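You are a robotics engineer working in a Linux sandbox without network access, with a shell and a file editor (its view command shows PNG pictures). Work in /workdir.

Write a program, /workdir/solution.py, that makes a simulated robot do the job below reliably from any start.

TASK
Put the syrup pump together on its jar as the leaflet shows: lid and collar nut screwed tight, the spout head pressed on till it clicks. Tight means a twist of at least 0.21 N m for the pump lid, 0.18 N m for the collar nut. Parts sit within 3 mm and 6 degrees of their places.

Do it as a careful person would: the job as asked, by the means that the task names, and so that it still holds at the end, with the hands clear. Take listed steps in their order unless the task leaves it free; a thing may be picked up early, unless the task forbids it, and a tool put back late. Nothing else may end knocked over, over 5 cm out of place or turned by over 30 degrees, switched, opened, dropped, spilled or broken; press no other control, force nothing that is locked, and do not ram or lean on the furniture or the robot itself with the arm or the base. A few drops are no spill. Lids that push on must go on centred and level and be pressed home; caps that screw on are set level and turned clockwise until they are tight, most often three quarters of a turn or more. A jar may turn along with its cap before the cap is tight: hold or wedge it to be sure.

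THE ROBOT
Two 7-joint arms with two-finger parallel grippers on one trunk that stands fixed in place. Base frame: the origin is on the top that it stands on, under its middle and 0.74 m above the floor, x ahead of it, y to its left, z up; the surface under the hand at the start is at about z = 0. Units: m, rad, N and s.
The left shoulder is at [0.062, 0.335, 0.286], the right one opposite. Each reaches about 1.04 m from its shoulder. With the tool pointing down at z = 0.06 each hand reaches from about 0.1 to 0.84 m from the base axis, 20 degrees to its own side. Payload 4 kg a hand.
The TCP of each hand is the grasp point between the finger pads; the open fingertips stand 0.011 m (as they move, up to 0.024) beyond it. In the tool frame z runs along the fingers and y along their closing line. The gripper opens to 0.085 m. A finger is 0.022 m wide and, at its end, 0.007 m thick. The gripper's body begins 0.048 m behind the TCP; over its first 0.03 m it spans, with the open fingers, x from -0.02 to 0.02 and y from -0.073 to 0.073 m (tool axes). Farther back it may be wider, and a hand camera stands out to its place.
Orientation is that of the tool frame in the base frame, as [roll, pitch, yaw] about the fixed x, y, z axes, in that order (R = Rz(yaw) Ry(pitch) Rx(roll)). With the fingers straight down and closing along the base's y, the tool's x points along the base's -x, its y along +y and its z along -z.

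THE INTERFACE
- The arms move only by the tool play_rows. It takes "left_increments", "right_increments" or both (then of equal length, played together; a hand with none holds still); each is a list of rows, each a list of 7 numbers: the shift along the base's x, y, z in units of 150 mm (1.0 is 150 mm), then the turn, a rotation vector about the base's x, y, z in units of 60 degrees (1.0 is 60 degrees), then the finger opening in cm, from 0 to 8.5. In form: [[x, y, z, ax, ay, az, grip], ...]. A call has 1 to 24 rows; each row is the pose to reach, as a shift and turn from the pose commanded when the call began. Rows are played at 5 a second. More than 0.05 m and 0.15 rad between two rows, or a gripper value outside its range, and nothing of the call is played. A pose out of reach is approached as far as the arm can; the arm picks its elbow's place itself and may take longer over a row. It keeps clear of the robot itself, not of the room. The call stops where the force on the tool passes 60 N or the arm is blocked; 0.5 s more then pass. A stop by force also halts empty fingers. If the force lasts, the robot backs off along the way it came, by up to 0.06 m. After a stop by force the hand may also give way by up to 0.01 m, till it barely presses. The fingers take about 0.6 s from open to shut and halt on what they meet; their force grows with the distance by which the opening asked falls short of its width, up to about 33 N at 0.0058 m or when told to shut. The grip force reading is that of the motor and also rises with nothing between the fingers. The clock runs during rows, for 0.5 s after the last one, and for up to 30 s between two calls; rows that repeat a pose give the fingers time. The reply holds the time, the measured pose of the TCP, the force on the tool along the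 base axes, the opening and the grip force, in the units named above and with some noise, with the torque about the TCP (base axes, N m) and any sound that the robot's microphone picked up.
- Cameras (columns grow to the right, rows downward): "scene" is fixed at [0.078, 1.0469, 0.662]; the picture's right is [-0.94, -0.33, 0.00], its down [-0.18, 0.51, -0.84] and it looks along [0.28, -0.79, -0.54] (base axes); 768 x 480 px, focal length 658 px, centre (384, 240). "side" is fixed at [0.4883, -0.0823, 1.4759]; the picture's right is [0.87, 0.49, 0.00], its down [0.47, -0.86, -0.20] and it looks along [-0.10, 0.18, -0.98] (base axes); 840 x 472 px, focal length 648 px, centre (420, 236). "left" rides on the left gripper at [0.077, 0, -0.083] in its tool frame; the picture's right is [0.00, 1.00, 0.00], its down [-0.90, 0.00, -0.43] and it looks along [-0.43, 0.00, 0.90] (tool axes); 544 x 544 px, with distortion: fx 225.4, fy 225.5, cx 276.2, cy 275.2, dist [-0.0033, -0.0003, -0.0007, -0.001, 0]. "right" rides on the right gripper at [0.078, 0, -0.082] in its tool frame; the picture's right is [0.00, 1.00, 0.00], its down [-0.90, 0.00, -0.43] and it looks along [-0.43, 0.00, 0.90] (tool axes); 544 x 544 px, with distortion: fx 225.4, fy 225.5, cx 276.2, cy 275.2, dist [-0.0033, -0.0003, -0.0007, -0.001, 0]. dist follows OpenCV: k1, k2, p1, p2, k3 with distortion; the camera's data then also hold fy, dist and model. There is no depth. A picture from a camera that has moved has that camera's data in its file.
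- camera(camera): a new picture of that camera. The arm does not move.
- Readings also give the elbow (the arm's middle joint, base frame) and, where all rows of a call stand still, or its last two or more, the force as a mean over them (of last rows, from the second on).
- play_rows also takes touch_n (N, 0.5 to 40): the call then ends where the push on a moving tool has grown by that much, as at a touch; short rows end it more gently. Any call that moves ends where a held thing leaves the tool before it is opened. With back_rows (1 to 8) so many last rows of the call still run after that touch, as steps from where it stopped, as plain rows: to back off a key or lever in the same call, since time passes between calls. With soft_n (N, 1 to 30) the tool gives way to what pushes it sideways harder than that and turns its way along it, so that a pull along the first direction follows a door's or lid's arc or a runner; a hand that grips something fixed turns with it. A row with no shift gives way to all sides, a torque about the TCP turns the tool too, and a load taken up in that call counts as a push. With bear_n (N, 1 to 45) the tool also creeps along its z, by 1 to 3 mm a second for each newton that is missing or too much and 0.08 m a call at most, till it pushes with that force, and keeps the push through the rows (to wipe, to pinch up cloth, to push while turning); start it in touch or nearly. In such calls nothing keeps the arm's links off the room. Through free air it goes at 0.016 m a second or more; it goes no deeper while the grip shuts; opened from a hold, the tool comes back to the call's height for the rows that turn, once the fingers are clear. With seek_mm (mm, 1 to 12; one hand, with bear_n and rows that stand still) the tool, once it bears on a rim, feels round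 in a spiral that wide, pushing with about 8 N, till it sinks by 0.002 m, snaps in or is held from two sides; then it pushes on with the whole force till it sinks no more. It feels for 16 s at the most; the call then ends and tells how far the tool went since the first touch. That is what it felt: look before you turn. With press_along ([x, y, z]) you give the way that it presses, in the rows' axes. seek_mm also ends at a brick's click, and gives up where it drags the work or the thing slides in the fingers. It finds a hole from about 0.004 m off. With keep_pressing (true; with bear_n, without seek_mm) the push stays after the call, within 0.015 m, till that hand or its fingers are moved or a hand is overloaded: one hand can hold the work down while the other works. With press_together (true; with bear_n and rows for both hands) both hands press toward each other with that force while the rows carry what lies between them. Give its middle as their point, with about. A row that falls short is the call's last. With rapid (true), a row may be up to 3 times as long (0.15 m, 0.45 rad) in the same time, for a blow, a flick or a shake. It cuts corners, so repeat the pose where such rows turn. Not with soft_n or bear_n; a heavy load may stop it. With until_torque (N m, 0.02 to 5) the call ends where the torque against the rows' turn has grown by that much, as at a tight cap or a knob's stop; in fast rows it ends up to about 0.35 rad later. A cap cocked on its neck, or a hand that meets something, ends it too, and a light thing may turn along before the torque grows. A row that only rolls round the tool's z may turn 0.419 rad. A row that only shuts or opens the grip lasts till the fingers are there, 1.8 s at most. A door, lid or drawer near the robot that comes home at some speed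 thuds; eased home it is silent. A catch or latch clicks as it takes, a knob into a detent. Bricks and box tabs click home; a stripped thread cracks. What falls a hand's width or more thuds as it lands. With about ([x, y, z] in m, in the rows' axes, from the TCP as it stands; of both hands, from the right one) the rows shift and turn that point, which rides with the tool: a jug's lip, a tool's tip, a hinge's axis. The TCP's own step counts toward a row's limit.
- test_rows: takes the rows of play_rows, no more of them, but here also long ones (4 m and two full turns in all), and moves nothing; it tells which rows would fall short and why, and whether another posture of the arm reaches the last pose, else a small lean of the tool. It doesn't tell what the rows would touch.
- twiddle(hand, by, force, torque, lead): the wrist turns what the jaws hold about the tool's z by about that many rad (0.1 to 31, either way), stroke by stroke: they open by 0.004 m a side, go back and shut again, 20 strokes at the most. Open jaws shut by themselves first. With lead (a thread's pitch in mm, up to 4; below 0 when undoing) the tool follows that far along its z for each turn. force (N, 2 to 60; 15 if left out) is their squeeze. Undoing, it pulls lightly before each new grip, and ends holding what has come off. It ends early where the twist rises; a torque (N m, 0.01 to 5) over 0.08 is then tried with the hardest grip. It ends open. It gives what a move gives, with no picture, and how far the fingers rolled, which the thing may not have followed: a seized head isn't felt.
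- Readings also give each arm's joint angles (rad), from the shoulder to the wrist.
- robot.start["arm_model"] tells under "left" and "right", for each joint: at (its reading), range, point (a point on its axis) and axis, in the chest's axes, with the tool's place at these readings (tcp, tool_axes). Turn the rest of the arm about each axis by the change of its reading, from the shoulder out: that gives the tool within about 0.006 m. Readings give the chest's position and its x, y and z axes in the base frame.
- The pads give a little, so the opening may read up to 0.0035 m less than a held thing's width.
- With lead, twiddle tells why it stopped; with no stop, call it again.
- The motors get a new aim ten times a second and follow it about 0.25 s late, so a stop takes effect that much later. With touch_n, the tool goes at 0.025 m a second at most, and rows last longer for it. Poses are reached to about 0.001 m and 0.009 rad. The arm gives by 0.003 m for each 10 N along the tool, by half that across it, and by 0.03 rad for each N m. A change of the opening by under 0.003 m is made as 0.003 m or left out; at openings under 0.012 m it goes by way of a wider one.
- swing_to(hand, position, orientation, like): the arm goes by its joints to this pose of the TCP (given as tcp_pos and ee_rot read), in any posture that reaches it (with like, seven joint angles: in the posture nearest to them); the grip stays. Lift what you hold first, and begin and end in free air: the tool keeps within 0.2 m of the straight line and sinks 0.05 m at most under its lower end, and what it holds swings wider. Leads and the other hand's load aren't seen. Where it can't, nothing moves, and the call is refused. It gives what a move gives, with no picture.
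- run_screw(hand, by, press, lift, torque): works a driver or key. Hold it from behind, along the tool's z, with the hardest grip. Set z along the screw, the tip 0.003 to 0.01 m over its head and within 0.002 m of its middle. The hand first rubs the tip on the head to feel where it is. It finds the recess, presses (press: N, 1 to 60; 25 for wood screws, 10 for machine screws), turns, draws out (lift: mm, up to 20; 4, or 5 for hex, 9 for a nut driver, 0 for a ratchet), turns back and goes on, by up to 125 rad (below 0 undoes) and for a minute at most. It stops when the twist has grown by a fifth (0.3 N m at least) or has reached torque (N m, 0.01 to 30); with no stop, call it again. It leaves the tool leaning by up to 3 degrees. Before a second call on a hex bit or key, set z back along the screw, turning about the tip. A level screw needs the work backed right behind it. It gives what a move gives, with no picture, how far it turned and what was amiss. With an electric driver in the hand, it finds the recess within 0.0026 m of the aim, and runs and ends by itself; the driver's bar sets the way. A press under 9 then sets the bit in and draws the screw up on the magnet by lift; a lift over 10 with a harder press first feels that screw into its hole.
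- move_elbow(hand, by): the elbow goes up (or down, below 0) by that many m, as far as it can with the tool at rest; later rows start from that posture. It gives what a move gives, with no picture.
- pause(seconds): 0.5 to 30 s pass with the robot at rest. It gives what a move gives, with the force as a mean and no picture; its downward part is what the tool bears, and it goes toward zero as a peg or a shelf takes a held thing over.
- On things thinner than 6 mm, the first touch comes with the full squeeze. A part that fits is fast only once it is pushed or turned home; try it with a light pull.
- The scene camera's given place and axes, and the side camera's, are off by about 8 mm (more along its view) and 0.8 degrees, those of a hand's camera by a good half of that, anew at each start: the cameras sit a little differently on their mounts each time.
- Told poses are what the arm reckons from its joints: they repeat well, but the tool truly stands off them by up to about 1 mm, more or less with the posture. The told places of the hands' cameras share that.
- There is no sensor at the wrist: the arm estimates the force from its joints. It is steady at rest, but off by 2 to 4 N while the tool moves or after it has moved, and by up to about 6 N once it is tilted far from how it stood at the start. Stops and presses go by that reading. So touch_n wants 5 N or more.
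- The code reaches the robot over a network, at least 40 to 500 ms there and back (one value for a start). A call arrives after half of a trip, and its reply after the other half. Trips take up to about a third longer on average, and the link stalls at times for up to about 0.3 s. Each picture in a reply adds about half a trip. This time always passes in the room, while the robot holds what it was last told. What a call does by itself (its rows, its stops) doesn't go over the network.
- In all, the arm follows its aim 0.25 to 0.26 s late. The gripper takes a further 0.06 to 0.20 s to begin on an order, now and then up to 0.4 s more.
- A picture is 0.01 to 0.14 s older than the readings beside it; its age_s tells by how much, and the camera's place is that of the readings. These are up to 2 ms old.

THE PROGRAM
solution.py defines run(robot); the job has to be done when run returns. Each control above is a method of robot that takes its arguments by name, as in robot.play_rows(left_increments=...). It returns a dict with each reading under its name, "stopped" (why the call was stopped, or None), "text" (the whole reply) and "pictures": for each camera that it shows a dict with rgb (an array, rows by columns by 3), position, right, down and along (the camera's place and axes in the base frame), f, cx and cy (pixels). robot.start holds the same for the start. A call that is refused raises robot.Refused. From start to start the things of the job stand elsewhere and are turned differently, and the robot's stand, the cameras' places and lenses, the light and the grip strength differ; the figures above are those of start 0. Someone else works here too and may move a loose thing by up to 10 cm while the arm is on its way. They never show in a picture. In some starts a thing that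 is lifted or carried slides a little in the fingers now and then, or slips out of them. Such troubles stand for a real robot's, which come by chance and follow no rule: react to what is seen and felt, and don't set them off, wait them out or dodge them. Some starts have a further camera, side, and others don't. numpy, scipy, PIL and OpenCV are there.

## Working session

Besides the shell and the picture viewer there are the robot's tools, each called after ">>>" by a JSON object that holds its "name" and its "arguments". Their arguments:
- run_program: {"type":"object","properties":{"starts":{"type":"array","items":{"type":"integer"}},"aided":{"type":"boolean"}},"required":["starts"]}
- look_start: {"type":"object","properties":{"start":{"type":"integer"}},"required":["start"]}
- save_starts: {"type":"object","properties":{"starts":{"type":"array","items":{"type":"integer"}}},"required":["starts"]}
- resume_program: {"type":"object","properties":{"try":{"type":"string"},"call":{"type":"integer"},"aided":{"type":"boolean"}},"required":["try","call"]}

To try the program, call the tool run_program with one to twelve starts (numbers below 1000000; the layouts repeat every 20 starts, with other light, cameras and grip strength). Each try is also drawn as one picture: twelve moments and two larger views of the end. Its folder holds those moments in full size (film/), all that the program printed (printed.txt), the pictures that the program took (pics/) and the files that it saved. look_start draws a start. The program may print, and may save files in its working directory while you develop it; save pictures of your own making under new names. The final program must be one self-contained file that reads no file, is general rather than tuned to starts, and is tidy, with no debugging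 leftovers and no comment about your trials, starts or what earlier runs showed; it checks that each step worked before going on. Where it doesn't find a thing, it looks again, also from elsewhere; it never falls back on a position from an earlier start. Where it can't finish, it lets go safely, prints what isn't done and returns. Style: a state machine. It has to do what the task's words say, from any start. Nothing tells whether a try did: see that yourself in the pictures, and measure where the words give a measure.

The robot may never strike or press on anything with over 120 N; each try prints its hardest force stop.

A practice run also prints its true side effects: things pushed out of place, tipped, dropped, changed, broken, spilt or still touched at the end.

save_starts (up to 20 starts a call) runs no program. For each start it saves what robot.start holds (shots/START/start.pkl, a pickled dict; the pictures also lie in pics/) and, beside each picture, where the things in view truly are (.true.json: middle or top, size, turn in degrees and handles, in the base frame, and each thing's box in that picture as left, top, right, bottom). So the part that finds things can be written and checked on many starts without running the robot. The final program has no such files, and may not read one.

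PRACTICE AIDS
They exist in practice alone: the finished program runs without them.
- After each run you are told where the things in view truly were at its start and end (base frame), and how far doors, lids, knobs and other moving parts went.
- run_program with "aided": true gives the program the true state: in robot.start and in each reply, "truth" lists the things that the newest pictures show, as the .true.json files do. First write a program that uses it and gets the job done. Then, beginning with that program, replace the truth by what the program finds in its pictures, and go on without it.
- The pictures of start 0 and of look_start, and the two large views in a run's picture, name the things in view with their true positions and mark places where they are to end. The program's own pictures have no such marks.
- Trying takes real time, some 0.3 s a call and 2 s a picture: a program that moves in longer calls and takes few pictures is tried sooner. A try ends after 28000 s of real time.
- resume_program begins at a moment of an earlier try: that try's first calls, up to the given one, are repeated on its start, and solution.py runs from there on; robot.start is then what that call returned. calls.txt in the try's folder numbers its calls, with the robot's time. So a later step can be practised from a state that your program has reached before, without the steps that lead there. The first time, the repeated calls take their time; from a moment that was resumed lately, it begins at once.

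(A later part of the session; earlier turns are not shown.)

```bash
cd /workdir; cat src/00*.py src/10_geometry.py src/15_shapes.py src/20_parts.py 2>/dev/null
```

```text
import warnings
from collections import Counter, namedtuple
from contextlib import suppress
from functools import partial
from itertools import chain, islice

import cv2
import numpy as np
from scipy import ndimage
from scipy.spatial.transform import Rotation

warnings.filterwarnings("ignore", "Gimbal lock")

# ----------------------------------------------------------------------------
# Geometry: a pose is a 4 x 4 matrix; lengths are in metres, angles in radians
# ----------------------------------------------------------------------------

UP = np.array([0.0, 0.0, 1.0])
DEGREE = np.pi / 180
inverse = np.linalg.inv


class Setback(Exception):
    """A step did not work out; the state machine takes a fresh look and tries again."""


def score_of(item):
    """The score or cost that leads a tuple."""
    return item[0]


def length(v):
    return np.linalg.norm(v, axis=-1)


def unit(v):
    v = np.asarray(v, float)
    return v / np.maximum(length(v), 1e-12)[..., None]


def wrap(angle):
    return (angle + np.pi) % (2 * np.pi) - np.pi


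def heading(angle):
    return np.stack([np.cos(angle), np.sin(angle), np.zeros_like(angle, float)], axis=-1)


def pose_of(position=(0, 0, 0), axes=np.eye(3)):
    pose = np.eye(4)
    pose[:3, :3], pose[:3, 3] = axes, position
    return pose


def shift(x=0.0, y=0.0, z=0.0):
    return pose_of((x, y, z))


def turn(x=0.0, y=0.0, z=0.0):
    return pose_of(axes=Rotation.from_rotvec((x, y, z)).as_matrix())


def pose_along(position, axis):
    """A pose whose z is the given axis and whose y is level."""
    z = unit(axis)
    y = unit(np.cross(UP, z)) if abs(z[2]) < 0.999999 else np.array([0.0, 1.0, 0.0])
    return pose_of(position, np.column_stack([np.cross(y, z), y, z]))


def yaw_of(pose):
    return np.arctan2(pose[1, 0], pose[0, 0])


def lean_of(pose):
    return np.arccos(np.clip(pose[2, 2], -1, 1))


def transform(pose, points):
    return np.asarray(points) @ pose[:3, :3].T + pose[:3, 3]


def transform_all(poses, points):
    """The points as each pose of a stack places them."""
    return points @ np.swapaxes(poses[:, :3, :3], 1, 2) + poses[:, None, :3, 3]


def gap(start, end):
    """The shift and the rotation vector that lead from one pose (or stack of poses) to another."""
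    rotation = end[..., :3, :3] @ np.swapaxes(start[..., :3, :3], -1, -2)
    return end[..., :3, 3] - start[..., :3, 3], Rotation.from_matrix(rotation).as_rotvec()


def moved(pose, offset, rotation=(0, 0, 0)):
    return pose_of(pose[:3, 3] + offset, Rotation.from_rotvec(rotation).as_matrix() @ pose[:3, :3])


def between(start, end, count):
    """Evenly spaced poses after start, up to and with end."""
    offset, rotation = gap(start, end)
    share = np.arange(1, count + 1)[:, None] / count
    poses = np.tile(np.eye(4), (count, 1, 1))
    poses[:, :3, 3] = start[:3, 3] + share * offset
    poses[:, :3, :3] = Rotation.from_rotvec(share * rotation).as_matrix() @ start[:3, :3]
    return poses


POINT_DOWN = turn(y=np.pi)


class Cylinder:
    """A cylinder, solid unless it has a bore, that stands on the origin of a pose, along its z."""

    def __init__(self, pose, radius, low, high, bore=-np.inf):
        self.pose, self.into = pose, inverse(pose)
        self.radius, self.low, self.high, self.bore = radius, low, high, bore

    def hull(self):
        around = self.radius * heading(np.arange(16) * np.pi / 8)
        return transform(self.pose, np.vstack([around + UP * self.low, around + UP * self.high]))

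    def distance(self, points):
        local = transform(self.into, points)
        radius = np.hypot(local[..., 0], local[..., 1])
        radial = np.maximum(radius - self.radius, self.bore - radius)
        axial = np.maximum(self.low - local[..., 2], local[..., 2] - self.high)
        outside = np.hypot(np.maximum(radial, 0), np.maximum(axial, 0))
        return outside + np.minimum(np.maximum(radial, axial), 0)


class Box:
    """A solid box between two corners, in the axes of a pose."""

    def __init__(self, pose, low, high):
        self.pose, self.into, self.low, self.high = pose, inverse(pose), np.array(low), np.array(high)

    def hull(self):
        return transform(self.pose, np.where(list(np.ndindex(2, 2, 2)), self.high, self.low))

    def distance(self, points):
        local = transform(self.into, points)
        beyond = np.maximum(self.low - local, local - self.high)
        return length(np.maximum(beyond, 0)) + np.minimum(beyond.max(axis=-1), 0)


# ----------------------------------------------------------------------------
# Shapes as a camera sees them. edges(eye, spacing) gives points and tangents on the lines that
# may show, and hides(points, eye) tells which points lie behind the shape. skin holds points on
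# its surface, hulls convex bodies that cover it, and solids the same for keeping clear of it.
# ----------------------------------------------------------------------------

def circle(radius, height, count):
    out = heading((np.arange(count) + 0.5) * 2 * np.pi / count)
    return out * radius + UP * height, np.cross(UP, out)


def line(start, end, spacing):
    count = int(np.clip(length(end - start) / spacing, 1, 40))
    share = (np.arange(count)[:, None] + 0.5) / count
    return start + share * (end - start), np.tile(unit(end - start), (count, 1))


def joined(pieces):
    return [np.concatenate(item) for item in zip(*pieces)]


SPHERE = np.vstack([circle(np.sin(angle), np.cos(angle), 8)[0] for angle in np.arange(5) * np.pi / 4])


class Lathe:
    """A turned body; its outline's (radius, height) corners, in mm, run up the outside and down the bore."""

    def __init__(self, outline, pose=np.eye(4)):
        self.outline, self.pose, self.into = outline, pose, inverse(pose)
        self.corners = np.array(outline, float) / 1000
        self.runs = np.roll(self.corners, -1, axis=0) - self.corners
        drums = [(max(r, r + dr), z, z + dz) for (r, z), (dr, dz) in zip(self.corners, self.runs) if dz > 0]
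        middles = self.corners + self.runs / 2
        areas = np.cumsum(middles[:, 0] * length(self.runs))
        spots = np.interp((np.arange(60) + 0.5) / 60, np.r_[0, areas / areas[-1]], np.arange(len(areas) + 1))
        radius, height = (self.corners[spots.astype(int)] + self.runs[spots.astype(int)] * (spots % 1)[:, None]).T
        self.skin = transform(pose, heading(2.4 * np.arange(60)) * radius[:, None] + UP * height[:, None])
        self.solids = [Cylinder(pose, *drum) for drum in drums]
        self.hulls = [solid.hull() for solid in self.solids]

    def edges(self, eye, spacing):
        eye = transform(self.into, eye)
        pieces = [circle(r, z, int(np.clip(2 * np.pi * r / spacing, 8, 100))) for r, z in self.corners if r > 0]
        for (r, z), (dr, dz) in zip(self.corners, self.runs):
            graze = (r + dr / dz * (eye[2] - z)) / (length(eye[:2]) + 1e-9) if dz > spacing / 2 else 1
            if abs(graze) < 1:
                for out in heading(np.arctan2(eye[1], eye[0]) + np.arccos(graze) * np.array([-1, 1])):
                    pieces.append(line(out * r + UP * z, out * (r + dr) + UP * (z + dz), spacing))
        points, tangents = joined(pieces)
        return transform(self.pose, points), tangents @ self.pose[:3, :3].T

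    def hides(self, points, eye):
        points = transform(self.into, points)
        rays = unit(transform(self.into, eye) - points)
        rise = np.where(np.abs(rays[:, 2:]) < 1e-4, 1e-4, rays[:, 2:])
        (r, z), (dr, dz) = self.corners.T, self.runs.T
        first, more = (z - points[:, 2:]) / rise, dz / rise
        flat, lean, away = [np.sum(a[:, :2] * b[:, :2], axis=1)[:, None]
                            for a, b in ((rays, rays), (rays, points), (points, points))]
        a = flat * more ** 2 - dr ** 2 + 1e-18
        b = (lean + flat * first) * more - r * dr
        discriminant = b ** 2 - a * (away + 2 * lean * first + flat * first ** 2 - r ** 2)
        share = (np.sqrt(np.abs(discriminant)) * np.array([-1, 1])[:, None, None] - b) / a
        return ((discriminant > 0) & (share > 0) & (share < 1) & (first + share * more > 0.0003)).any(axis=(0, 2))


class Globe:
    """A mirror ball that rests on the origin: beside its rim it shows the line where it mirrors the horizon."""

    def __init__(self, radius):
        self.radius = radius / 1000
        self.centre = UP * self.radius
        self.skin = self.centre + 0.45 * self.radius * np.vstack([np.eye(3), -np.eye(3)])
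        self.hulls = [self.centre + self.radius * SPHERE]
        self.solids = [Cylinder(np.eye(4), self.radius, 0, 2 * self.radius)]

    def edges(self, eye, spacing):
        towards = unit(eye - self.centre)
        around, onward = circle(1, 0, int(np.clip(2 * np.pi * self.radius / spacing, 12, 60)))
        axes = pose_along(self.centre, towards)[:3, :3]
        normals = unit(towards + around)
        return joined([(self.centre + self.radius * around @ axes.T, onward @ axes.T),
                       (self.centre + self.radius * normals, unit(np.cross(np.cross(normals, onward), normals)))])

    def hides(self, points, eye):
        rays, towards = unit(eye - points), self.centre - points
        return (np.sum(rays * towards, axis=1) > 0) & (length(np.cross(rays, towards)) < 0.97 * self.radius)


class Wire:
    """A round wire or tube of a radius, along a course of points; both in mm."""

    def __init__(self, course, radius):
        self.course, self.radius = np.array(course, float) / 1000, radius / 1000
        self.marks = np.r_[0, np.cumsum(length(np.diff(self.course, axis=0)))]
        self.core, self.skin = self.sample(1.5 * self.radius)[0], self.sample(self.marks[-1] / 40)[0]
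        self.hulls = [(self.skin[:, None] + self.radius * np.vstack([np.eye(3), -np.eye(3)])).reshape(-1, 3)]
        self.solids = [Cylinder(pose_along(start, run), self.radius, 0, length(run))
                       for start, run in zip(self.course, np.diff(self.course, axis=0))]

    def sample(self, spacing):
        marks = np.arange(spacing / 2, self.marks[-1], spacing)
        points = np.column_stack([np.interp(marks, self.marks, axis) for axis in self.course.T])
        return points, unit(np.diff(self.course, axis=0))[np.searchsorted(self.marks, marks) - 1]

    def edges(self, eye, spacing):
        points, tangents = self.sample(max(spacing, self.marks[-1] / 150))
        aside = self.radius * unit(np.cross(tangents, eye - points))
        return np.vstack([points + aside, points - aside]), np.vstack([tangents, tangents])

    def hides(self, points, eye):
        rays = unit(eye - points)
        ahead = rays @ self.core.T - np.sum(rays * points, axis=1)[:, None]
        apart = np.sum(self.core ** 2, axis=1) - 2 * points @ self.core.T + np.sum(points ** 2, axis=1)[:, None]
        return ((ahead > self.radius) & (apart - ahead ** 2 < (0.95 * self.radius) ** 2)).any(axis=1)


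class Lines:
    """Straight edges, as pairs of ends in mm; they hide nothing."""

    def __init__(self, ends):
        self.ends = np.array(ends, float) / 1000
        self.skin = self.ends.reshape(-1, 3)
        self.hulls, self.solids = [self.skin], []

    def edges(self, eye, spacing):
        return joined([line(start, end, spacing) for start, end in self.ends])

    def hides(self, points, eye):
        return np.zeros(len(points), bool)


class Panel(Lines):
    """A flat rectangle, given by its corners in turn."""

    def __init__(self, corners):
        super().__init__(list(zip(corners, corners[1:] + corners[:1])))
        self.origin, self.sides = self.ends[0, 0], self.ends[:2, 1] - self.ends[:2, 0]
        self.skin = self.origin + (np.array(list(np.ndindex(9, 7))) + 0.5) / (9, 7) @ self.sides
        axes = np.vstack([self.sides, unit(np.cross(*self.sides))])
        self.into = inverse(axes)
        self.solids = [Box(pose_of(self.origin, unit(axes).T), (0, 0, -0.008), (*length(self.sides), 0))]

    def hides(self, points, eye):
        points, eye = (points - self.origin) @ self.into, (eye - self.origin) @ self.into
        crossing = points[:, :2] + (eye[:2] - points[:, :2]) * points[:, 2:] / (points[:, 2:] - eye[2] + 1e-12)
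        return (points[:, 2] * np.sign(eye[2]) < -0.001) & (np.abs(crossing - 0.5) < 0.5).all(axis=1)


# ----------------------------------------------------------------------------
# The things of the job. A thing's frame has its origin in the middle of its foot, z up as it is built in.
# Dimensions in this table are in mm and degrees.
# ----------------------------------------------------------------------------

class Thing:
    """Something to find and keep clear of.

    Its first shape is its main body, which has the colour and is twice size wide. rests are the ways in
    which it can lie, as roll and pitch, the most upright first, and leans the pitches at which it may lean on something. clarity is
    the share of its edges and colour that a picture can show: polished steel mirrors the top and shows little.
    """

    def __init__(self, name, colour, size, shapes, rests=((0, 0),), leans=(), solids=(), clarity=0.72):
        self.name, self.colour, self.size, self.shapes, self.clarity = name, colour, size / 1000, shapes, clarity
        self.rests = [turn(y=pitch * DEGREE) @ turn(x=roll * DEGREE) for roll, pitch in rests]
        self.leans = [turn(y=pitch * DEGREE) for pitch in leans]
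        self.solids = solids or [solid for shape in shapes for solid in shape.solids]
        self.hulls = [hull for shape in shapes for hull in shape.hulls]
        self.corners, self.cloud = np.vstack(self.hulls), np.vstack([shape.skin for shape in shapes])
        coloured = [shapes[0], *[shape for shape in shapes[1:] if isinstance(shape, Wire)]]
        self.skin = np.vstack([shape.skin for shape in coloured])
        self.body = np.vstack([hull for shape in coloured for hull in shape.hulls])
        self.round = all(isinstance(shape, (Lathe, Globe)) for shape in shapes)
        self.spins = self.round or len(shapes) == 1
        self.centre = shapes[0].skin.mean(axis=0) * (UP if self.spins else 1)
        self.height, self.reach = self.corners[:, 2].max(), length(self.corners - self.centre).max()

    def resting(self, attitude, spot):
        """The pose in which it rests in that attitude, with its centre over the spot."""
        return pose_of(spot - transform(attitude, self.centre) * (1, 1, 0) - UP * self.lowest(attitude)) @ attitude

    def levelled(self, pose):
        """The pose turned about its centre into the nearest of the ways in which it can lie."""
        up, ups = pose[2, :3], np.array([rest[2, :3] for rest in self.rests])
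        if self.spins:
            ups[:, :2] = np.outer(length(ups[:, :2]), unit(up[:2] + 1e-9))
        nearest_up = ups[np.argmax(ups @ up)]
        rotation = unit(np.cross(nearest_up, up)) * np.arccos(min(1, nearest_up @ up))
        return pose @ pose_of(self.centre) @ turn(*rotation) @ pose_of(-self.centre)

    def stays(self, pose):
        """Whether it keeps that attitude on the top when let go."""
        return length(gap(pose, self.levelled(pose))[1]) < 0.01

    def lowest(self, pose):
        return transform(pose, self.corners)[:, 2].min()


class Grip:
    """A place to pinch: so wide, at that height on the z of a frame in the part, and so far aside from it."""

    def __init__(self, width, height, aside=0, frame=np.eye(4)):
        self.width, self.aside, self.frame = width / 1000, aside / 1000, frame @ shift(z=height / 1000)


class Part(Thing):
    """A part of the pump.

    grips are the places to pinch it on its axis, the best first; odd_grips serve only to turn it over.
    From a lean of topple it still drops back onto its foot. The heights of its foot over the top are:
    release, the highest at which to let go; landing, where it comes to rest; seat, when it is home.
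    turns is how often it goes round on its thread from landing to seat.
    """

    def __init__(self, *looks, grips, release, seat, landing=None, turns=0, odd_grips=(), topple=20, **more):
        super().__init__(*looks, **more)
        self.grips, self.odd_grips = [Grip(*grip) for grip in grips], [Grip(*grip) for grip in odd_grips]
        self.release, self.seat, self.landing = release / 1000, seat / 1000, (landing or seat) / 1000
        self.thread, self.topple = 2 * np.pi * turns, topple * DEGREE


def spring_course():
    turns = np.linspace(0, 9, 217)
    return heading(2 * np.pi * turns) * 9.2 + UP * np.interp(turns, (0, 1, 8, 9), (1.1, 2.4, 42.6, 43.9))[:, None]


def peg(x, radius, top, bore=0):
    return Lathe([(radius, 8), (radius, top), (bore, top), (bore, 8)], shift(x / 1000))


def on_sheet(x, up):
    """A point of the leaflet's sloping sheet, which faces -y."""
    return x, up * np.cos(60 * DEGREE) - 96, up * np.sin(60 * DEGREE) + 1


JAR = Thing("syrup jar", "grey", 54,
            [Lathe([(0, 0), (65, 0), (66, 12), (54, 18), (54, 115), (52.5, 115), (52.5, 8), (0, 8)])], clarity=0.62)
RACK = Thing("drain rack", "green", 35,
             [*[Panel([(-110, -35, z), (110, -35, z), (110, 35, z), (-110, 35, z)]) for z in (8, 0)],
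              peg(85, 12, 54, 6), peg(25, 15, 20, 11.5), peg(-30, 7, 22), peg(-85, 9, 20, 5)])
RACK_SOCKET = shift(0.025, 0, 0.008)
LEAFLET = Thing("leaflet", "white", 100,
                [Panel([on_sheet(-210, 0), on_sheet(210, 0), on_sheet(210, 305), on_sheet(-210, 305)]),
                 Lines([(on_sheet(x, 9), on_sheet(x, 272)) for x in (-101.5, 0, 101.5)]
                       + [(on_sheet(-203, up), on_sheet(203, up)) for up in (96.5, 184.5, 272)])], clarity=0.5)
LEAFLET.solids.append(Box(np.eye(4), (-0.21, 0.045, 0), (0.21, 0.1, 0.24)))

LID = Part("pump lid", "grey", 58,
           [Lathe([(57, 0), (58, 13.3), (25.8, 13.3), (25.8, 27.3), (18.1, 27.3), (18.1, 43.3),
                   (15.2, 43.3), (15.2, 11), (55, 11), (55, 0)])],
           rests=[(0, 0), (0, 143), (0, 180)], leans=(12, 30, 55, 80, 115), clarity=0.82,
           grips=[(51.6, 21), (36.2, 36)], odd_grips=[(2.5, height, aside) for height in (4, 0) for aside in (56.2, -56.2)],
           topple=60, release=113, landing=111, seat=105, turns=1.5)
LID.solids[:1] = Cylinder(np.eye(4), 0.0575, 0, 0.011, bore=0.055), Cylinder(np.eye(4), 0.058, 0.011, 0.0133)
BARREL = Part("pump barrel", "white", 15,
              [Lathe([(5, 0), (5, 53.3), (14.1, 63.7), (14.1, 130.3), (18.1, 130.3), (18.1, 139),
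                      (12.2, 139), (11, 136), (11, 68), (3, 68), (3, 0)])],
              rests=[(0, 86.6), (0, 180)], grips=[(28.2, 112), (28.2, 96), (28.2, 80)], release=72, seat=18)
BALL = Part("valve ball", "grey", 6, [Globe(7)], clarity=0.52, grips=[(14, 7)], release=163, seat=84)
SPRING = Part("pump spring", "grey", 10, [Wire(spring_course(), 0.9)], solids=[Cylinder(np.eye(4), 0.0101, 0, 0.045)],
              rests=[(0, 0), (0, 90)], leans=(55,), clarity=0.56, grips=[(20.2, 36), (20.2, 26)], release=146, seat=86)
PLUNGER = Part("pump plunger", "black", 9,
               [Lathe([(0, 0), (10.3, 0), (10.3, 15.5), (0, 15.5)]), Lathe([(5, 15.5), (5, 89), (3.4, 92.3), (0, 92.3), (0, 15.5)])],
               rests=[(0, 0), (0, 94)], leans=(30, 65), clarity=0.37, grips=[(10, 78), (10, 60)], release=135, seat=131)
BUSH = Part("guide bush", "blue", 15,
            [Lathe([(9.4, 0), (10.3, 1.5), (10.3, 8.1), (16.9, 8.1), (16.9, 11.3), (8.9, 11.3), (8.9, 25), (5.4, 25.3),
                    (5.4, 1.5), (6.6, 0)])],
            rests=[(0, 0), (0, 51), (0, 120), (0, 180)], grips=[(17.8, 19), (33.8, 9.7), (20.6, 1.5)], release=151, seat=149)
NUT = Part("collar nut", "black", 25, [Lathe([(25.3, 0), (25.3, 27.3), (9.9, 27.3), (9.9, 23.4), (20.5, 23.4), (20.5, 0)])],
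           rests=[(0, 0), (0, 90), (0, 180)], leans=(25,), grips=[(50.6, 22), (50.6, 12), (50.6, 25.5)],
           release=147, landing=145.2, seat=136.3, turns=3)
RING = Part("portion ring", "yellow", 12, [Lathe([(11.8, 0), (11.8, 16.2), (5.4, 16.2), (5.4, 1.5), (6.6, 0)])],
            rests=[(0, 0), (0, 90), (0, 180)], grips=[(23.6, 8)], release=200, seat=174)
SPOUT = Part("spout head", "red", 19,
             [Lathe([(16.5, 0), (18.9, 2.2), (18.9, 21.8), (16, 26.3), (0, 26.3), (0, 13), (5, 13), (5, 2), (7, 0)]),
              Wire([(19, 0, 17.2), (71, 0, 16.8), (78.6, 0, 8)], 4.9)],
             rests=[(0, 0), (90, 10), (-90, 10), (180, 0)], grips=[(37.8, 15)],
             odd_grips=[(9.8, along, 0, shift(z=0.017) @ turn(y=np.pi / 2)) for along in (36, 48)],
             topple=30, release=221, landing=219, seat=210)

STEPS = [LID, BARREL, BALL, SPRING, PLUNGER, BUSH, NUT, RING, SPOUT]
DRIVEN, IN_BORE = (LID, NUT, SPOUT), (BALL, SPRING)
THINGS = [JAR, LEAFLET, LID, RACK, NUT, BARREL, SPOUT, BUSH, RING, PLUNGER, SPRING, BALL]


class World:
    """Where things are thought to be. stacked holds the parts on the jar, each with its pose on it."""

    FAR = 0.14

    def __init__(self, arms):
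        self.poses, self.stacked = {}, {}
        self.posts = [Cylinder(pose_of(arm.base), 0.05, 0, 0.30) for arm in arms] + [
            Cylinder(np.eye(4), 0.055, 0, 0.1), Box(np.eye(4), (-0.1, -0.04, 0.07), (0.085, 0.04, 0.115)),
            Cylinder(shift(z=0.1) @ turn(y=-15 * DEGREE), 0.03, 0, 1.0)]
        self.top = None
        self.walls = [(np.array([1, 0, 0]), 0.6), (np.array([0, -1, 0]), 0.45)]

    def put(self, thing, pose):
        self.poses[thing] = pose
        if thing is JAR:
            self.poses.update({part: pose @ place for part, place in self.stacked.items()})

    def take(self, thing):
        self.poses.pop(thing, None)
        self.stacked.pop(thing, None)

    def stack(self, part, place):
        self.stacked[part] = place
        self.put(JAR, self.poses[JAR])

    def next_part(self):
        """The first part that is not on the jar, or None."""
        return next((part for part in STEPS if part not in self.stacked), None)

    def pump(self):
        """The jar with the turned parts that show on it, as one thing."""
        shapes = [Lathe(shape.outline, place) for part, place in self.stacked.items()
                  for shape in part.shapes if isinstance(shape, Lathe)]
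        return Thing(JAR.name, JAR.colour, 1000 * JAR.size, JAR.shapes + shapes, clarity=JAR.clarity)

    def others(self, thing):
        """The things that may stand in front of it, with their poses."""
        own = [thing, *self.stacked] if thing is JAR else [thing]
        return [(other, pose) for other, pose in self.poses.items() if other not in own]

    def place_wall(self):
        """The room's wall runs along that long edge of the top which the leaflet stands nearer to."""
        across = np.eye(3)[np.argmin(self.top[1] - self.top[0])]
        normal = across * np.sign((self.poses[LEAFLET][:2, 3] - self.top.mean(axis=0)) @ across[:2])
        self.walls = [(normal, (self.top @ normal[:2]).max() - 0.01)]

    def has_room_for(self, thing, pose):
        """Whether the thing can be there: on the top, and for a part not inside anything else."""
        centre, margin = transform(pose, thing.centre)[:2], 0.03 * (thing in STEPS)
        if (centre < self.top[0] + margin).any() or (centre > self.top[1] - margin).any():
            return False
        inside = [solid.distance(transform(inverse(place) @ pose, thing.cloud)) < -0.003
                  for other, place in self.others(thing) for solid in other.solids]
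        return thing not in STEPS or np.mean(np.any(inside, axis=0)) < 0.08

    def distance(self, points, skip=(), top=True):
        """How far each point is from the nearest thing, up to FAR."""
        flat = points.reshape(-1, 3)
        room = np.min([*[post.distance(flat) for post in self.posts],
                       *[limit - flat @ normal for normal, limit in self.walls]], axis=0)
        room = np.minimum(room, np.minimum(flat[:, 2], self.FAR) if top else self.FAR)
        for thing, pose in self.poses.items():
            near = np.flatnonzero(length(flat - transform(pose, thing.centre)) < thing.reach + np.maximum(room, 0))
            if thing not in skip and len(near):
                local = transform(inverse(pose), flat[near])
                room[near] = np.min([room[near], *[solid.distance(local) for solid in thing.solids]], axis=0)
        return room.reshape(points.shape[:-1])
```

```bash
cd /workdir; cat src/30_arm.py src/40_planner.py
```

```text
# ----------------------------------------------------------------------------
# The arms: kinematics, body and the calls that move them
# ----------------------------------------------------------------------------

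FULL_OPENING = 0.085
ROW_STEP, ROW_TURN, ROWS_PER_CALL = 0.046, 0.14, 24
JOINT_STEP, JOINT_MARGIN = 0.15, 0.06
GIVE = 0.0003  # metres that the arm yields for each newton along the tool
NO_LOAD = np.zeros((0, 4))


def tip_depth(opening):
    """How far the fingertips stand beyond the TCP; the fingers swing on an arc."""
    return np.sqrt(0.0571 ** 2 - (opening / 2 - 0.0051) ** 2) - 0.0327


def hand_spheres(opening):
    """Rows of x, y, z and radius, in the tool frame, that cover the gripper, its cameras and the box on its back."""
    tip, half = tip_depth(opening), opening / 2
    central = [(0, 0, -0.100, 0.042), (0, 0, -0.140, 0.046), (0.085, 0, -0.093, 0.028), (0.055, 0, -0.112, 0.022),
               (0, 0, -0.062, 0.014)]
    paired = [(0.060, 0.026, -0.168, 0.028), (-0.043, 0.009, -0.096, 0.021), (-0.043, 0.009, -0.115, 0.021),
              (0, 0.054, -0.085, 0.021), (0, half + 0.022, tip - 0.060, 0.018),
              (0, half + 0.0075, tip - 0.014, 0.0075), (0, 0.020, -0.073, 0.025), (0, half + 0.0075, tip - 0.028, 0.0075),
              *[(x, half + 0.013, tip - 0.048, 0.012) for x in (-0.005, 0.005)],
              *[(x, half + 0.0035, tip - back, 0.0035) for x in (-0.0075, 0.0075) for back in (0.0035, 0.013, 0.023, 0.034)],
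              (0, half + 0.0035, tip - 0.0035, 0.0035)]
    return np.array(central + [(x, side * y, z, radius) for x, y, z, radius in paired for side in (1, -1)])


class Arm:
    """One arm: its model, its last readings and the pose that it was last told."""

    # Spheres along the links: from joint, to joint, share of the way, radius.
    LINKS = np.array([(1, 3, 0.4, 0.055), (1, 3, 0.6, 0.055), (1, 3, 0.8, 0.06), (1, 3, 1.0, 0.07),
                      (3, 5, 0.25, 0.055), (3, 5, 0.5, 0.05), (3, 5, 0.75, 0.05), (3, 5, 1.0, 0.06),
                      (5, 6, 0.4, 0.052), (5, 6, 0.75, 0.048)])
    HAND = np.array([(0, 0.03, -0.015, 0.036), (0, -0.03, -0.015, 0.036), (0, 0.04, -0.07, 0.045), (0, -0.04, -0.07, 0.045),
                     (-0.01, 0, -0.12, 0.056), (0.08, 0, -0.095, 0.034), (0.055, 0, -0.168, 0.05)])

    def __init__(self, name, start):
        model = start["arm_model"][name]
        chest = pose_of(start["chest position"], np.transpose(start["chest axes"]))
        self.name = name
        self.rest = np.array(model["at"])
        self.low, self.high = np.transpose(model["range"])
        self.points = transform(chest, model["point"])
        self.axes = unit(np.array(model["axis"]) @ chest[:3, :3].T)
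        self.cross = np.cross(self.axes[:, None], -np.eye(3))
        self.tool = chest @ pose_of(model["tcp"], Rotation.from_matrix(np.transpose(model["tool_axes"])).as_matrix())
        self.base = self.points[0] * (1, 1, 0)
        self.read(start)
        self.aim, self.aim_readings, self.order = self.pose, 1, FULL_OPENING
        self.load = NO_LOAD

    def read(self, reply):
        axes = Rotation.from_euler("xyz", reply[self.name + "_ee_rot"]).as_matrix()
        self.pose = pose_of(reply[self.name + "_tcp_pos"], axes)
        self.joints = np.array(reply[self.name + "_joint angles"])
        self.opening = reply[self.name + "_gripper_width"]
        self.force = np.array(reply.get(self.name + "_mean force", reply[self.name + "_ft_force"]))
        self.torque = np.array(reply[self.name + "_ft_torque"])

    def forward(self, joints):
        """For rows of joint angles: the tool poses, and each joint's point and axis."""
        count = len(joints)
        rotation, origin = np.tile(np.eye(3), (count, 1, 1)), np.zeros((count, 3))
        points, axes = np.empty((count, 7, 3)), np.empty((count, 7, 3))
        for i, cross in enumerate(self.cross):
            points[:, i], axes[:, i] = rotation @ self.points[i] + origin, rotation @ self.axes[i]
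            angle = (joints[:, i] - self.rest[i])[:, None, None]
            rotation = rotation @ (np.eye(3) + np.sin(angle) * cross + (1 - np.cos(angle)) * (cross @ cross))
            origin = points[:, i] - rotation @ self.points[i]
        poses = np.tile(np.eye(4), (count, 1, 1))
        poses[:, :3, :3], poses[:, :3, 3] = rotation @ self.tool[:3, :3], rotation @ self.tool[:3, 3] + origin
        return poses, points, axes

    def solve(self, joints, goals, rounds=8):
        """Go to the goals by the least joint motion, as the arm does; gives joints and whether they got there."""
        for _ in range(rounds):
            poses, points, axes = self.forward(joints)
            error = np.hstack(gap(poses, goals))
            jacobian = np.concatenate([np.cross(axes, poses[:, None, :3, 3] - points), axes], axis=2)
            normal = np.swapaxes(jacobian, 1, 2) @ jacobian + 2e-5 * np.eye(6)
            step = (jacobian @ np.linalg.solve(normal, error[..., None]))[..., 0]
            joints = joints + step / np.maximum(1, np.abs(step).max(axis=1, keepdims=True) / 0.3)
        return joints, (np.abs(error).max(axis=1) < 0.003) & (self.slack(joints) > JOINT_MARGIN)

    def slack(self, joints):
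        """How far each posture is from a joint's end or from a stretched elbow."""
        return np.minimum(np.minimum(joints - self.low, self.high - joints).min(axis=-1), joints[..., 3] - 0.2)

    def postures(self, goals, swivels=(0.0,)):
        """Elbow-up postures for each goal, by swivel and wrist flip: (goals, kinds, 7), and which are good."""
        straight, points, axes = (item[0] for item in self.forward(np.zeros((1, 7))))
        sense = np.sign(axes[:, 2])
        upper, fore, hand = np.diff([points[1, 2], points[3, 2], points[5, 2], straight[2, 3]])
        shape = (len(goals), 2 * len(swivels))
        goals = np.repeat(goals, shape[1], axis=0)
        swivel = np.tile(np.repeat(swivels, 2), shape[0])
        flip = np.tile([1, -1], len(goals) // 2)

        wrist = goals[:, :3, 3] - hand * goals[:, :3, 2] - self.base - UP * points[1, 2]
        bend = np.arccos(np.clip((length(wrist) ** 2 - upper ** 2 - fore ** 2) / (2 * upper * fore), -0.9, 0.99))
        radius = length(wrist[:, :2])
        aside = np.arcsin(np.clip(fore * np.sin(bend) * np.sin(swivel) / radius, -0.95, 0.95))
        joints = np.zeros((len(goals), 7))
        joints[:, 0] = sense[0] * wrap(np.arctan2(wrist[:, 1], wrist[:, 0]) - aside)
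        joints[:, 1] = (np.arctan2(radius * np.cos(aside), wrist[:, 2])
                        - np.arctan2(fore * np.sin(bend) * np.cos(swivel), upper + fore * np.cos(bend)))
        joints[:, 2], joints[:, 3] = sense[2] * swivel, bend

        poses, _, axes = self.forward(joints)
        basis = np.stack([np.cross(axes[:, 5], poses[:, :3, 2]), axes[:, 5], poses[:, :3, 2]], axis=2)
        rest = np.swapaxes(basis, 1, 2) @ goals[:, :3, :3] @ np.swapaxes(poses[:, :3, :3], 1, 2) @ basis
        joints[:, 4] = sense[4] * np.arctan2(flip * rest[:, 1, 2], flip * rest[:, 0, 2])
        joints[:, 5] = flip * np.arccos(np.clip(rest[:, 2, 2], -1, 1))
        joints[:, 6] = sense[6] * np.arctan2(flip * rest[:, 2, 1], -flip * rest[:, 2, 0])
        joints, good = self.solve(joints, goals)
        return joints.reshape(*shape, 7), good.reshape(shape)

    def link_spheres(self, points):
        first, second = self.LINKS[:, 0].astype(int), self.LINKS[:, 1].astype(int)
        return points[:, first] + self.LINKS[:, 2:3] * (points[:, second] - points[:, first]), self.LINKS[:, 3]

    def outline(self, joints):
        """Centres, for each posture, and radii of a few spheres that cover the whole arm; the last seven are the hand."""
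        poses, points, _ = self.forward(joints)
        centres, radii = self.link_spheres(points)
        shoulder = np.stack([points[:, 1], 0.8 * points[:, 1] + 0.2 * points[:, 3]], axis=1)
        return (np.concatenate([shoulder, centres, transform_all(poses, self.HAND[:, :3])], axis=1),
                np.r_[0.072, 0.058, radii, self.HAND[:, 3]])


class Rig:
    """The robot's controls, in terms of poses."""

    def __init__(self, robot):
        self.robot = robot
        self.arms = [Arm(name, robot.start) for name in ("left", "right")]

    def other(self, arm):
        return self.arms[arm is self.arms[0]]

    def call(self, control, **arguments):
        try:
            reply = getattr(self.robot, control)(**arguments)
        except self.robot.Refused as refusal:
            raise Setback(f"{control} was refused: {refusal}") from refusal
        if "left_tcp_pos" in reply:
            for arm in self.arms:
                arm.read(reply)
        return reply

    def special(self, control, arm, **arguments):
        """Use a control that steers the hand by itself."""
        reply = self.call(control, hand=arm.name, **arguments)
        arm.aim, arm.aim_readings = arm.pose, 0
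        return reply

    def play(self, arm, path, **options):
        """Play rows of poses; tells whether all were played, and gives the last reply."""
        for first in range(0, len(path), ROWS_PER_CALL):
            chunk = np.asarray(path[first:first + ROWS_PER_CALL])
            offset, rotation = gap(arm.aim, chunk)
            rows = np.column_stack([offset / 0.15, rotation / (60 * DEGREE), np.full(len(chunk), 100 * arm.order)])
            reply = self.call("play_rows", **{arm.name + "_increments": rows.tolist()}, **options)
            whole = not reply["stopped"] and not any(words in reply["text"] for words in ("out of reach", "would meet"))
            self.track_aim(arm, chunk[-1], whole, options)
            if not whole:
                break
        return whole, reply

    @staticmethod
    def track_aim(arm, told, whole, options):
        """Rows count from the commanded pose: follow it, and learn it better from the readings after free moves."""
        offset, rotation = gap(arm.aim, told)
        if not whole and "touch_n" in options:
            share = gap(arm.aim, arm.pose)[0] @ offset / (offset @ offset + 1e-12)
            arm.aim, arm.aim_readings = moved(arm.aim, share * offset, share * rotation), 0
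        elif not whole:
            arm.aim, arm.aim_readings = arm.pose, 0
        elif "bear_n" in options:
            arm.aim, arm.aim_readings = moved(told, UP * (arm.pose[2, 3] - told[2, 3] - GIVE * options["bear_n"])), 0
        elif (length(offset) > 0.004 or length(rotation) > 0.1) and length(arm.force) < 7:
            arm.aim_readings += 1
            arm.aim = moved(told, *np.divide(gap(told, arm.pose), arm.aim_readings))
        else:
            arm.aim = told

    def glide(self, arm, *goals, step=ROW_STEP, **options):
        """Move in straight lines through the goals."""
        path = []
        for start, goal in zip([arm.aim, *goals], goals):
            offset, rotation = gap(start, goal)
            path.extend(between(start, goal, 1 + int(max(length(offset) / step, length(rotation) / ROW_TURN))))
        return self.play(arm, path, **options)

    @staticmethod
    def insist(outcome):
        """Raise a setback unless the move went all the way."""
        whole, reply = outcome
        if not whole:
            raise Setback("a move ended early: " + (reply["stopped"] or "out of reach"))

    def stay(self, arm, rows=1, **options):
        return self.play(arm, [arm.aim] * rows, **options)[1]

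    def set_fingers(self, arm, opening):
        arm.order = float(np.clip(opening, 0, FULL_OPENING))
        self.stay(arm, 2)

    def picture(self, arm):
        self.stay(arm)
        return self.call("camera", camera=arm.name)["pictures"][arm.name]


# ----------------------------------------------------------------------------
# Planning: postures and ways that keep clear of everything known
# ----------------------------------------------------------------------------

SWIVELS = (0.0, 0.6, -0.6, 1.1, -1.1)
TRAVEL_MARGIN, CARRY_HEIGHT, CLIMB = 0.025, 0.06, 1.5
RISES = np.arange(18) * 0.015
EXITS = np.vstack([np.outer((0, 0.05, 0.1, 0.16, 0.22, 0.3, 0.4), UP),
                   *[0.11 * heading(np.arange(6) * np.pi / 3) + UP * rise for rise in (0.02, 0.14, 0.28)]])


class NoWay(Setback):
    """No clear way was found; nothing has moved."""


def as_rows(start, path, postures):
    """Thin a finely sampled path out to rows as long as the robot allows, and as slow as keeps the elbow where foreseen."""
    offset, rotation = gap(np.concatenate([start[None], path[:-1]]), path)
    swiftest = np.abs(np.diff(postures, axis=0)).max(axis=1)
    effort = np.cumsum(np.max([length(offset) / ROW_STEP, length(rotation) / ROW_TURN, swiftest / JOINT_STEP], axis=0))
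    count = int(effort[-1]) + 1
    rows = []
    for mark in np.arange(1, count + 1) * effort[-1] / count:
        i = min(np.searchsorted(effort, mark), len(path) - 1)
        before, spent = (path[i - 1], effort[i - 1]) if i else (start, 0.0)
        share = (mark - spent) / max(effort[i] - spent, 1e-9)
        rows.append(moved(before, share * offset[i], share * rotation[i]))
    return rows


def spaces_between(centres, radii, others, other_radii):
    """For a stack of sets of spheres: how far each sphere is from the nearest of the other spheres."""
    return (length(centres[:, :, None] - others[:, None]) - radii[:, None] - other_radii).min(axis=2)


class Planner:
    """Chooses postures and ways, and has the rig follow them."""

    def __init__(self, rig, world):
        self.rig, self.world = rig, world

    def hand_room(self, poses, opening, load=NO_LOAD, **among):
        """For each tool pose the distance of each sphere of hand and load from the things in the room."""
        spheres = np.vstack([hand_spheres(opening), load])
        return self.world.distance(transform_all(poses, spheres[:, :3]), **among) - spheres[:, 3]

    def hand_clearance(self, poses, opening, load=NO_LOAD, **among):
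        return self.hand_room(poses, opening, load, **among).min(axis=1)

    def arm_clearance(self, arm, joints, alone=False):
        """Least distance of the links from the room, and of links and hand from the robot, for each posture.

        With alone, the other arm is taken to be away but for its shoulder.
        """
        centres, radii = arm.outline(joints)
        other = self.rig.other(arm)
        others, other_radii = other.outline(other.joints[None])
        count = 1 if alone else len(other_radii)
        return np.hstack([self.world.distance(centres[:, 2:-7]) - radii[2:-7],
                          spaces_between(centres[:, 9:], radii[9:], centres[:, :4], radii[:4]),
                          spaces_between(centres[:, 2:], radii[2:], others[:, :count], other_radii[:count])]).min(axis=1)

    def strain(self, arm, joints, alone=False):
        """How awkward each posture is; infinite where it would touch something."""
        room = self.arm_clearance(arm, joints, alone)
        elbow = arm.forward(joints)[1][:, 3, 2]
        cost = (2 * np.maximum(0, 0.45 - arm.slack(joints)) + 15 * np.maximum(0, 0.06 - room)
                + 3 * np.maximum(0, 0.35 - np.abs(joints[:, 5])) + 0.3 * (joints[:, 5] < 0)
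                + 2 * np.maximum(0, 0.55 - elbow) + 0.1 * np.abs(joints[:, 2]))
        return np.where(room > (0.022 if alone else 0.012), cost, np.inf)

    def ease(self, arm, *stations):
        """For stacks of poses passed in turn: the strain of the best posture for each, with the other arm away."""
        joints, good = arm.postures(stations[0], SWIVELS[:3])
        kinds = good.shape[1]
        cost = np.full(good.size, np.inf)
        index = np.flatnonzero(good)
        joints, worst = joints.reshape(-1, 7)[index], np.zeros(len(index))
        for station in stations if len(index) else ():
            joints, good = arm.solve(joints, station[index // kinds], 5)
            worst = np.maximum(worst, np.where(good, self.strain(arm, joints, alone=True), np.inf))
        cost[index] = worst
        trespass = np.maximum(0, 0.42 - length((stations[-1][:, :3, 3] - self.rig.other(arm).base)[:, :2]))
        return cost.reshape(-1, kinds).min(axis=1) + 8 * trespass

    def follow(self, arm, joints, paths):
        """Predict the postures along equally long paths: (paths, poses, 7), and which paths can be followed."""
        track, good = [], np.ones(len(paths), bool)
        for i in range(paths.shape[1]):
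            before = joints
            joints, reached = arm.solve(joints, paths[:, i], 3)
            good &= reached | (arm.slack(joints) > arm.slack(before) - 0.002) & (i < 8)
            good &= np.abs(joints - before).max(axis=1) < 0.6
            track.append(joints)
        return np.stack(track, axis=1), good

    def clear_test(self, arm, goal):
        """A test for poses on the way to the goal: hand and load keep their margin, or near the ends what room they have there."""
        opening, ends = max(arm.opening, arm.order), np.array([arm.aim, goal])
        enough = np.repeat([0.01, 0.018], [len(hand_spheres(opening)), len(arm.load)])
        at_ends = np.minimum(self.hand_room(ends, opening, arm.load), enough) - 0.002

        def clear(stack):
            poses = stack.reshape(-1, 4, 4)
            away = np.maximum(0, length(poses[:, None, :3, 3] - ends[:, :3, 3]) - 0.04)
            needed = np.minimum(TRAVEL_MARGIN, (at_ends + 0.15 * away[..., None]).min(axis=1))
            return (self.hand_room(poses, opening, arm.load) >= needed).all(axis=1).reshape(stack.shape[:-2])
        return clear

    def low_ways(self, arm, goal):
        """Short ways of 40 poses that rise only where they must, so that a load that slips has not far to fall."""
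        clear, spheres = self.clear_test(arm, goal), np.vstack([hand_spheres(arm.opening), arm.load])
        offset, rotation = gap(arm.aim, goal)
        share, ways = np.linspace(0, 1, 30), []
        for bow in (0, 0.3, -0.3, 0.6, -0.6) if length(offset[:2]) > 0.05 else ():
            for extra in (0, -2 * np.pi * np.sign(rotation[2])):
                poses = np.array([moved(moved(arm.aim, done * offset + bow * np.sin(np.pi * done) * np.cross(UP, offset),
                                              done * rotation), 0, done * extra * UP) for done in share])
                poses[:, 2, 3] += CARRY_HEIGHT - (transform_all(poses, spheres[:, :3])[..., 2] - spheres[:, 3]).min(axis=1)
                blocked = ~clear(np.array([shift(z=rise) for rise in RISES])[:, None] @ poses)
                heights = poses[:, 2, 3] + np.max(blocked * (RISES[:, None] + RISES[1]), axis=0)
                heights[[0, -1]] = np.maximum(heights[[0, -1]], (arm.aim[2, 3], goal[2, 3]))
                poses[:, 2, 3] = np.max(heights - CLIMB * length(poses[:, None, :2, 3] - poses[:, :2, 3]), axis=1)
                path = np.concatenate([between(arm.aim, poses[0], 6), poses[1:], between(poses[-1], goal, 5)])
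                steps = gap(path[:-1], path[1:])
                if clear(path).all():
                    ways.append((path[1:, 2, 3] @ np.maximum(length(steps[0]) / ROW_STEP, length(steps[1]) / ROW_TURN), path))
        return [(path[None], None) for _, path in sorted(ways, key=score_of)]

    @staticmethod
    def exits(arm, pose, postures, clear):
        """Clear straight lines from a pose into free air: their poses, the postures at their ends, and their cost."""
        lines = np.array([between(pose, shift(*offset) @ pose, 5) for offset in EXITS])
        free = clear(lines).all(axis=1)
        for line_, offset in zip(lines[free], EXITS[free]):
            joints, good = arm.solve(postures, np.tile(line_[-1], (len(postures), 1, 1)))
            if good.any() or not offset.any():
                yield line_, joints[good] if good.any() else joints, length(offset) + 3 * length(offset[:2])

    def ways(self, arm, goal, headroom):
        """Clear ways out, across and in to the goal: 40 poses and 30 postures across for each.

        Short ones that keep the headroom over the pump come first, since someone may have moved it.
        """
        ends, good = arm.postures(goal[None], SWIVELS)
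        direct, reached = arm.solve(arm.joints[None], goal[None], 15)
        ends = np.vstack([ends[good], direct[reached]])
        if not len(ends):
            return
        clear = self.clear_test(arm, goal)
        floor = 0 if headroom is None else self.world.pump().height + headroom
        spheres = np.vstack([hand_spheres(arm.opening), arm.load])
        outs, ins = list(self.exits(arm, arm.aim, arm.joints[None], clear)), list(self.exits(arm, goal, ends, clear))

        def cost(pair):
            lowest = [(transform(line_[-1], spheres[:, :3])[:, 2] - spheres[:, 3]).min() for line_, _, _ in pair]
            return sum(item[2] for item in pair) + 5 * np.maximum(0, floor - np.array(lowest)).sum()

        for (out, begin, _), (in_, over, _) in sorted(((a, b) for a in outs for b in ins), key=cost):
            across = begin + np.linspace(0, 1, 31)[1:, None] * (over - begin)[:, None]
            poses = arm.forward(across.reshape(-1, 7))[0].reshape(-1, 30, 4, 4)
            poses[:, -1] = in_[-1]
            good = clear(poses[:, 2::5]).all(axis=1)
            if good.any():
                good[good] = clear(poses[good]).all(axis=1)
            if good.any():
                yield np.array([[*out, *middle, *in_[-2::-1], goal] for middle in poses[good]]), across[good]

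    def best_way(self, arm, goal, then, swinging, bearable=np.inf):
        """The poses of a way that the arm can follow and go on from, and its postures; or None."""
        onward = [pose for start, end in zip([goal, *then], then) for pose in between(start, end, 3)]
        allowed = min(0.012, self.arm_clearance(arm, arm.joints[None])[0] - 0.002)
        headroom = 0.08 if swinging else 0.015 if length(gap(arm.aim, goal)[0][:2]) > 0.1 else None
        low = self.low_ways(arm, goal) if len(arm.load) and not swinging else []
        for paths, across in chain(low, islice(self.ways(arm, goal, headroom), 16)):
            paths = np.array([[*path, *onward] for path in paths])
            if swinging:
                track, good = self.follow(arm, across[:, -1], paths[:, 35:])
                track = np.concatenate([across, track], axis=1)
            else:
                track, good = self.follow(arm, np.tile(arm.joints, (len(paths), 1)), paths)
            strain = self.strain(arm, track[:, -1])
            good &= strain < bearable
            for i in np.argsort(strain + 0.1 * np.abs(np.diff(track, axis=1)).max(axis=2).sum(axis=1)):
                if good[i] and self.arm_clearance(arm, track[i]).min() > allowed:
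                    return paths[i, :40], across[i] if swinging else np.vstack([arm.joints, track[i, :40]])
        return None

    def raise_elbow(self, arm):
        """Least-motion moves let the elbow drift sideways; bring it back up where that is clear, and tell if so."""
        joints, good = arm.postures(arm.pose[None])
        best = min(joints[good], key=lambda item: np.abs(item - arm.joints)[4:].max(), default=arm.joints)
        rise = np.diff(arm.forward(np.array([arm.joints, best]))[1][:, 3, 2])[0]
        on_the_way = arm.joints + np.linspace(0.2, 1, 5)[:, None] * (best - arm.joints)
        if rise < 0.03 or np.abs(best - arm.joints).max() > 1.8 or self.arm_clearance(arm, on_the_way).min() < 0.03:
            return False
        self.rig.special("move_elbow", arm, by=float(rise - 0.004))
        return True

    def travel(self, arm, goal, then=()):
        """Take the hand to the goal through free air, in a posture that can go on to further poses."""
        postures, good = arm.postures(np.array([goal, *then][-1:]), SWIVELS)
        bearable = 1.0 + self.strain(arm, postures[good]).min(initial=np.inf)
        way = self.best_way(arm, goal, then, False, bearable)
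        if way is None and self.raise_elbow(arm):
            way = self.best_way(arm, goal, then, False, bearable)
        swing = None if way else self.best_way(arm, goal, then, True, bearable)
        if swing:
            self.swing(arm, *swing)
            return
        way = way or self.best_way(arm, goal, then, False)
        if way is None:
            raise NoWay(f"no clear way for the {arm.name} hand")
        self.rig.insist(self.rig.play(arm, as_rows(arm.aim, *way)))

    def swing(self, arm, path, postures):
        """Follow a way, and change the arm's posture while going across."""
        self.rig.insist(self.rig.glide(arm, path[4]))
        reply = self.rig.special("swing_to", arm, position=path[34, :3, 3].tolist(), like=postures[-1].tolist(),
                                 orientation=Rotation.from_matrix(path[34, :3, :3]).as_euler("xyz").tolist())
        self.rig.insist((not reply["stopped"], reply))
        self.rig.insist(self.rig.glide(arm, path[-1]))

    def park(self, arm, busy_at=()):
        """Hold the hand high by its own shoulder, out of the way of the other hand going to these poses."""
        places = np.array([pose_of(arm.base + heading(angle) * radius + UP * 0.45) @ turn(z=angle + np.pi) @ POINT_DOWN
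                           for radius in (0.25, 0.34) for angle in np.arange(-8, 9) * np.pi / 12])
        joints, good = (item[:, 0] for item in arm.postures(places))
        way = length(places[:, :3, 3] - arm.aim[:3, 3])
        cost = np.where(good, self.strain(arm, joints, alone=True), np.inf) + 0.5 * way + 0.3 * (way > 0.01)
        cost[self.hand_clearance(places, FULL_OPENING) < TRAVEL_MARGIN] = np.inf
        busy = self.rig.other(arm)
        postures = [busy.joints]
        if len(busy_at):
            reaching, good = busy.postures(np.array(busy_at))
            postures += [*reaching[good], (reaching[good][:1].sum(axis=0) + busy.joints) / (1 + good.any())]
        centres, radii = busy.outline(np.array(postures))
        spaces = spaces_between(*arm.outline(joints), centres.reshape(1, -1, 3), np.tile(radii, len(postures)))
        cost += 5 * np.maximum(0, 0.16 - spaces).sum(axis=1)
        self.try_in_turn([(arm, places[i]) for i in np.argsort(cost)[:4] if np.isfinite(cost[i])])

    def visit(self, arms, poses, costs=0.0, tidy=True):
        """Take one of the hands to one of the poses, whichever is easiest; gives that arm."""
        costs = np.where(self.hand_clearance(poses, FULL_OPENING) > 0.02, costs, np.inf)
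        options = []
        for arm in arms:
            offset, rotation = gap(np.tile(arm.aim, (len(poses), 1, 1)), poses)
            total = costs + self.ease(arm, poses) + 2 * length(offset) + 0.2 * length(rotation)
            options += [(total[i], arm, poses[i]) for i in np.flatnonzero(np.isfinite(total))]
        return self.try_in_turn([option[1:] for option in sorted(options, key=lambda option: option[0])[:4]], tidy)

    def try_in_turn(self, options, tidy=False, then=()):
        """Travel to the first (arm, pose) to which there is a way; tidy parks the other arm first."""
        for arm, pose in options:
            try:
                if tidy:
                    self.park(self.rig.other(arm), [pose])
                if length(np.array(gap(arm.aim, pose))).max() > 0.02 or len(then):
                    self.travel(arm, pose, then)
                return arm
            except NoWay:
                continue
        raise NoWay("none of the wanted poses can be reached")
```

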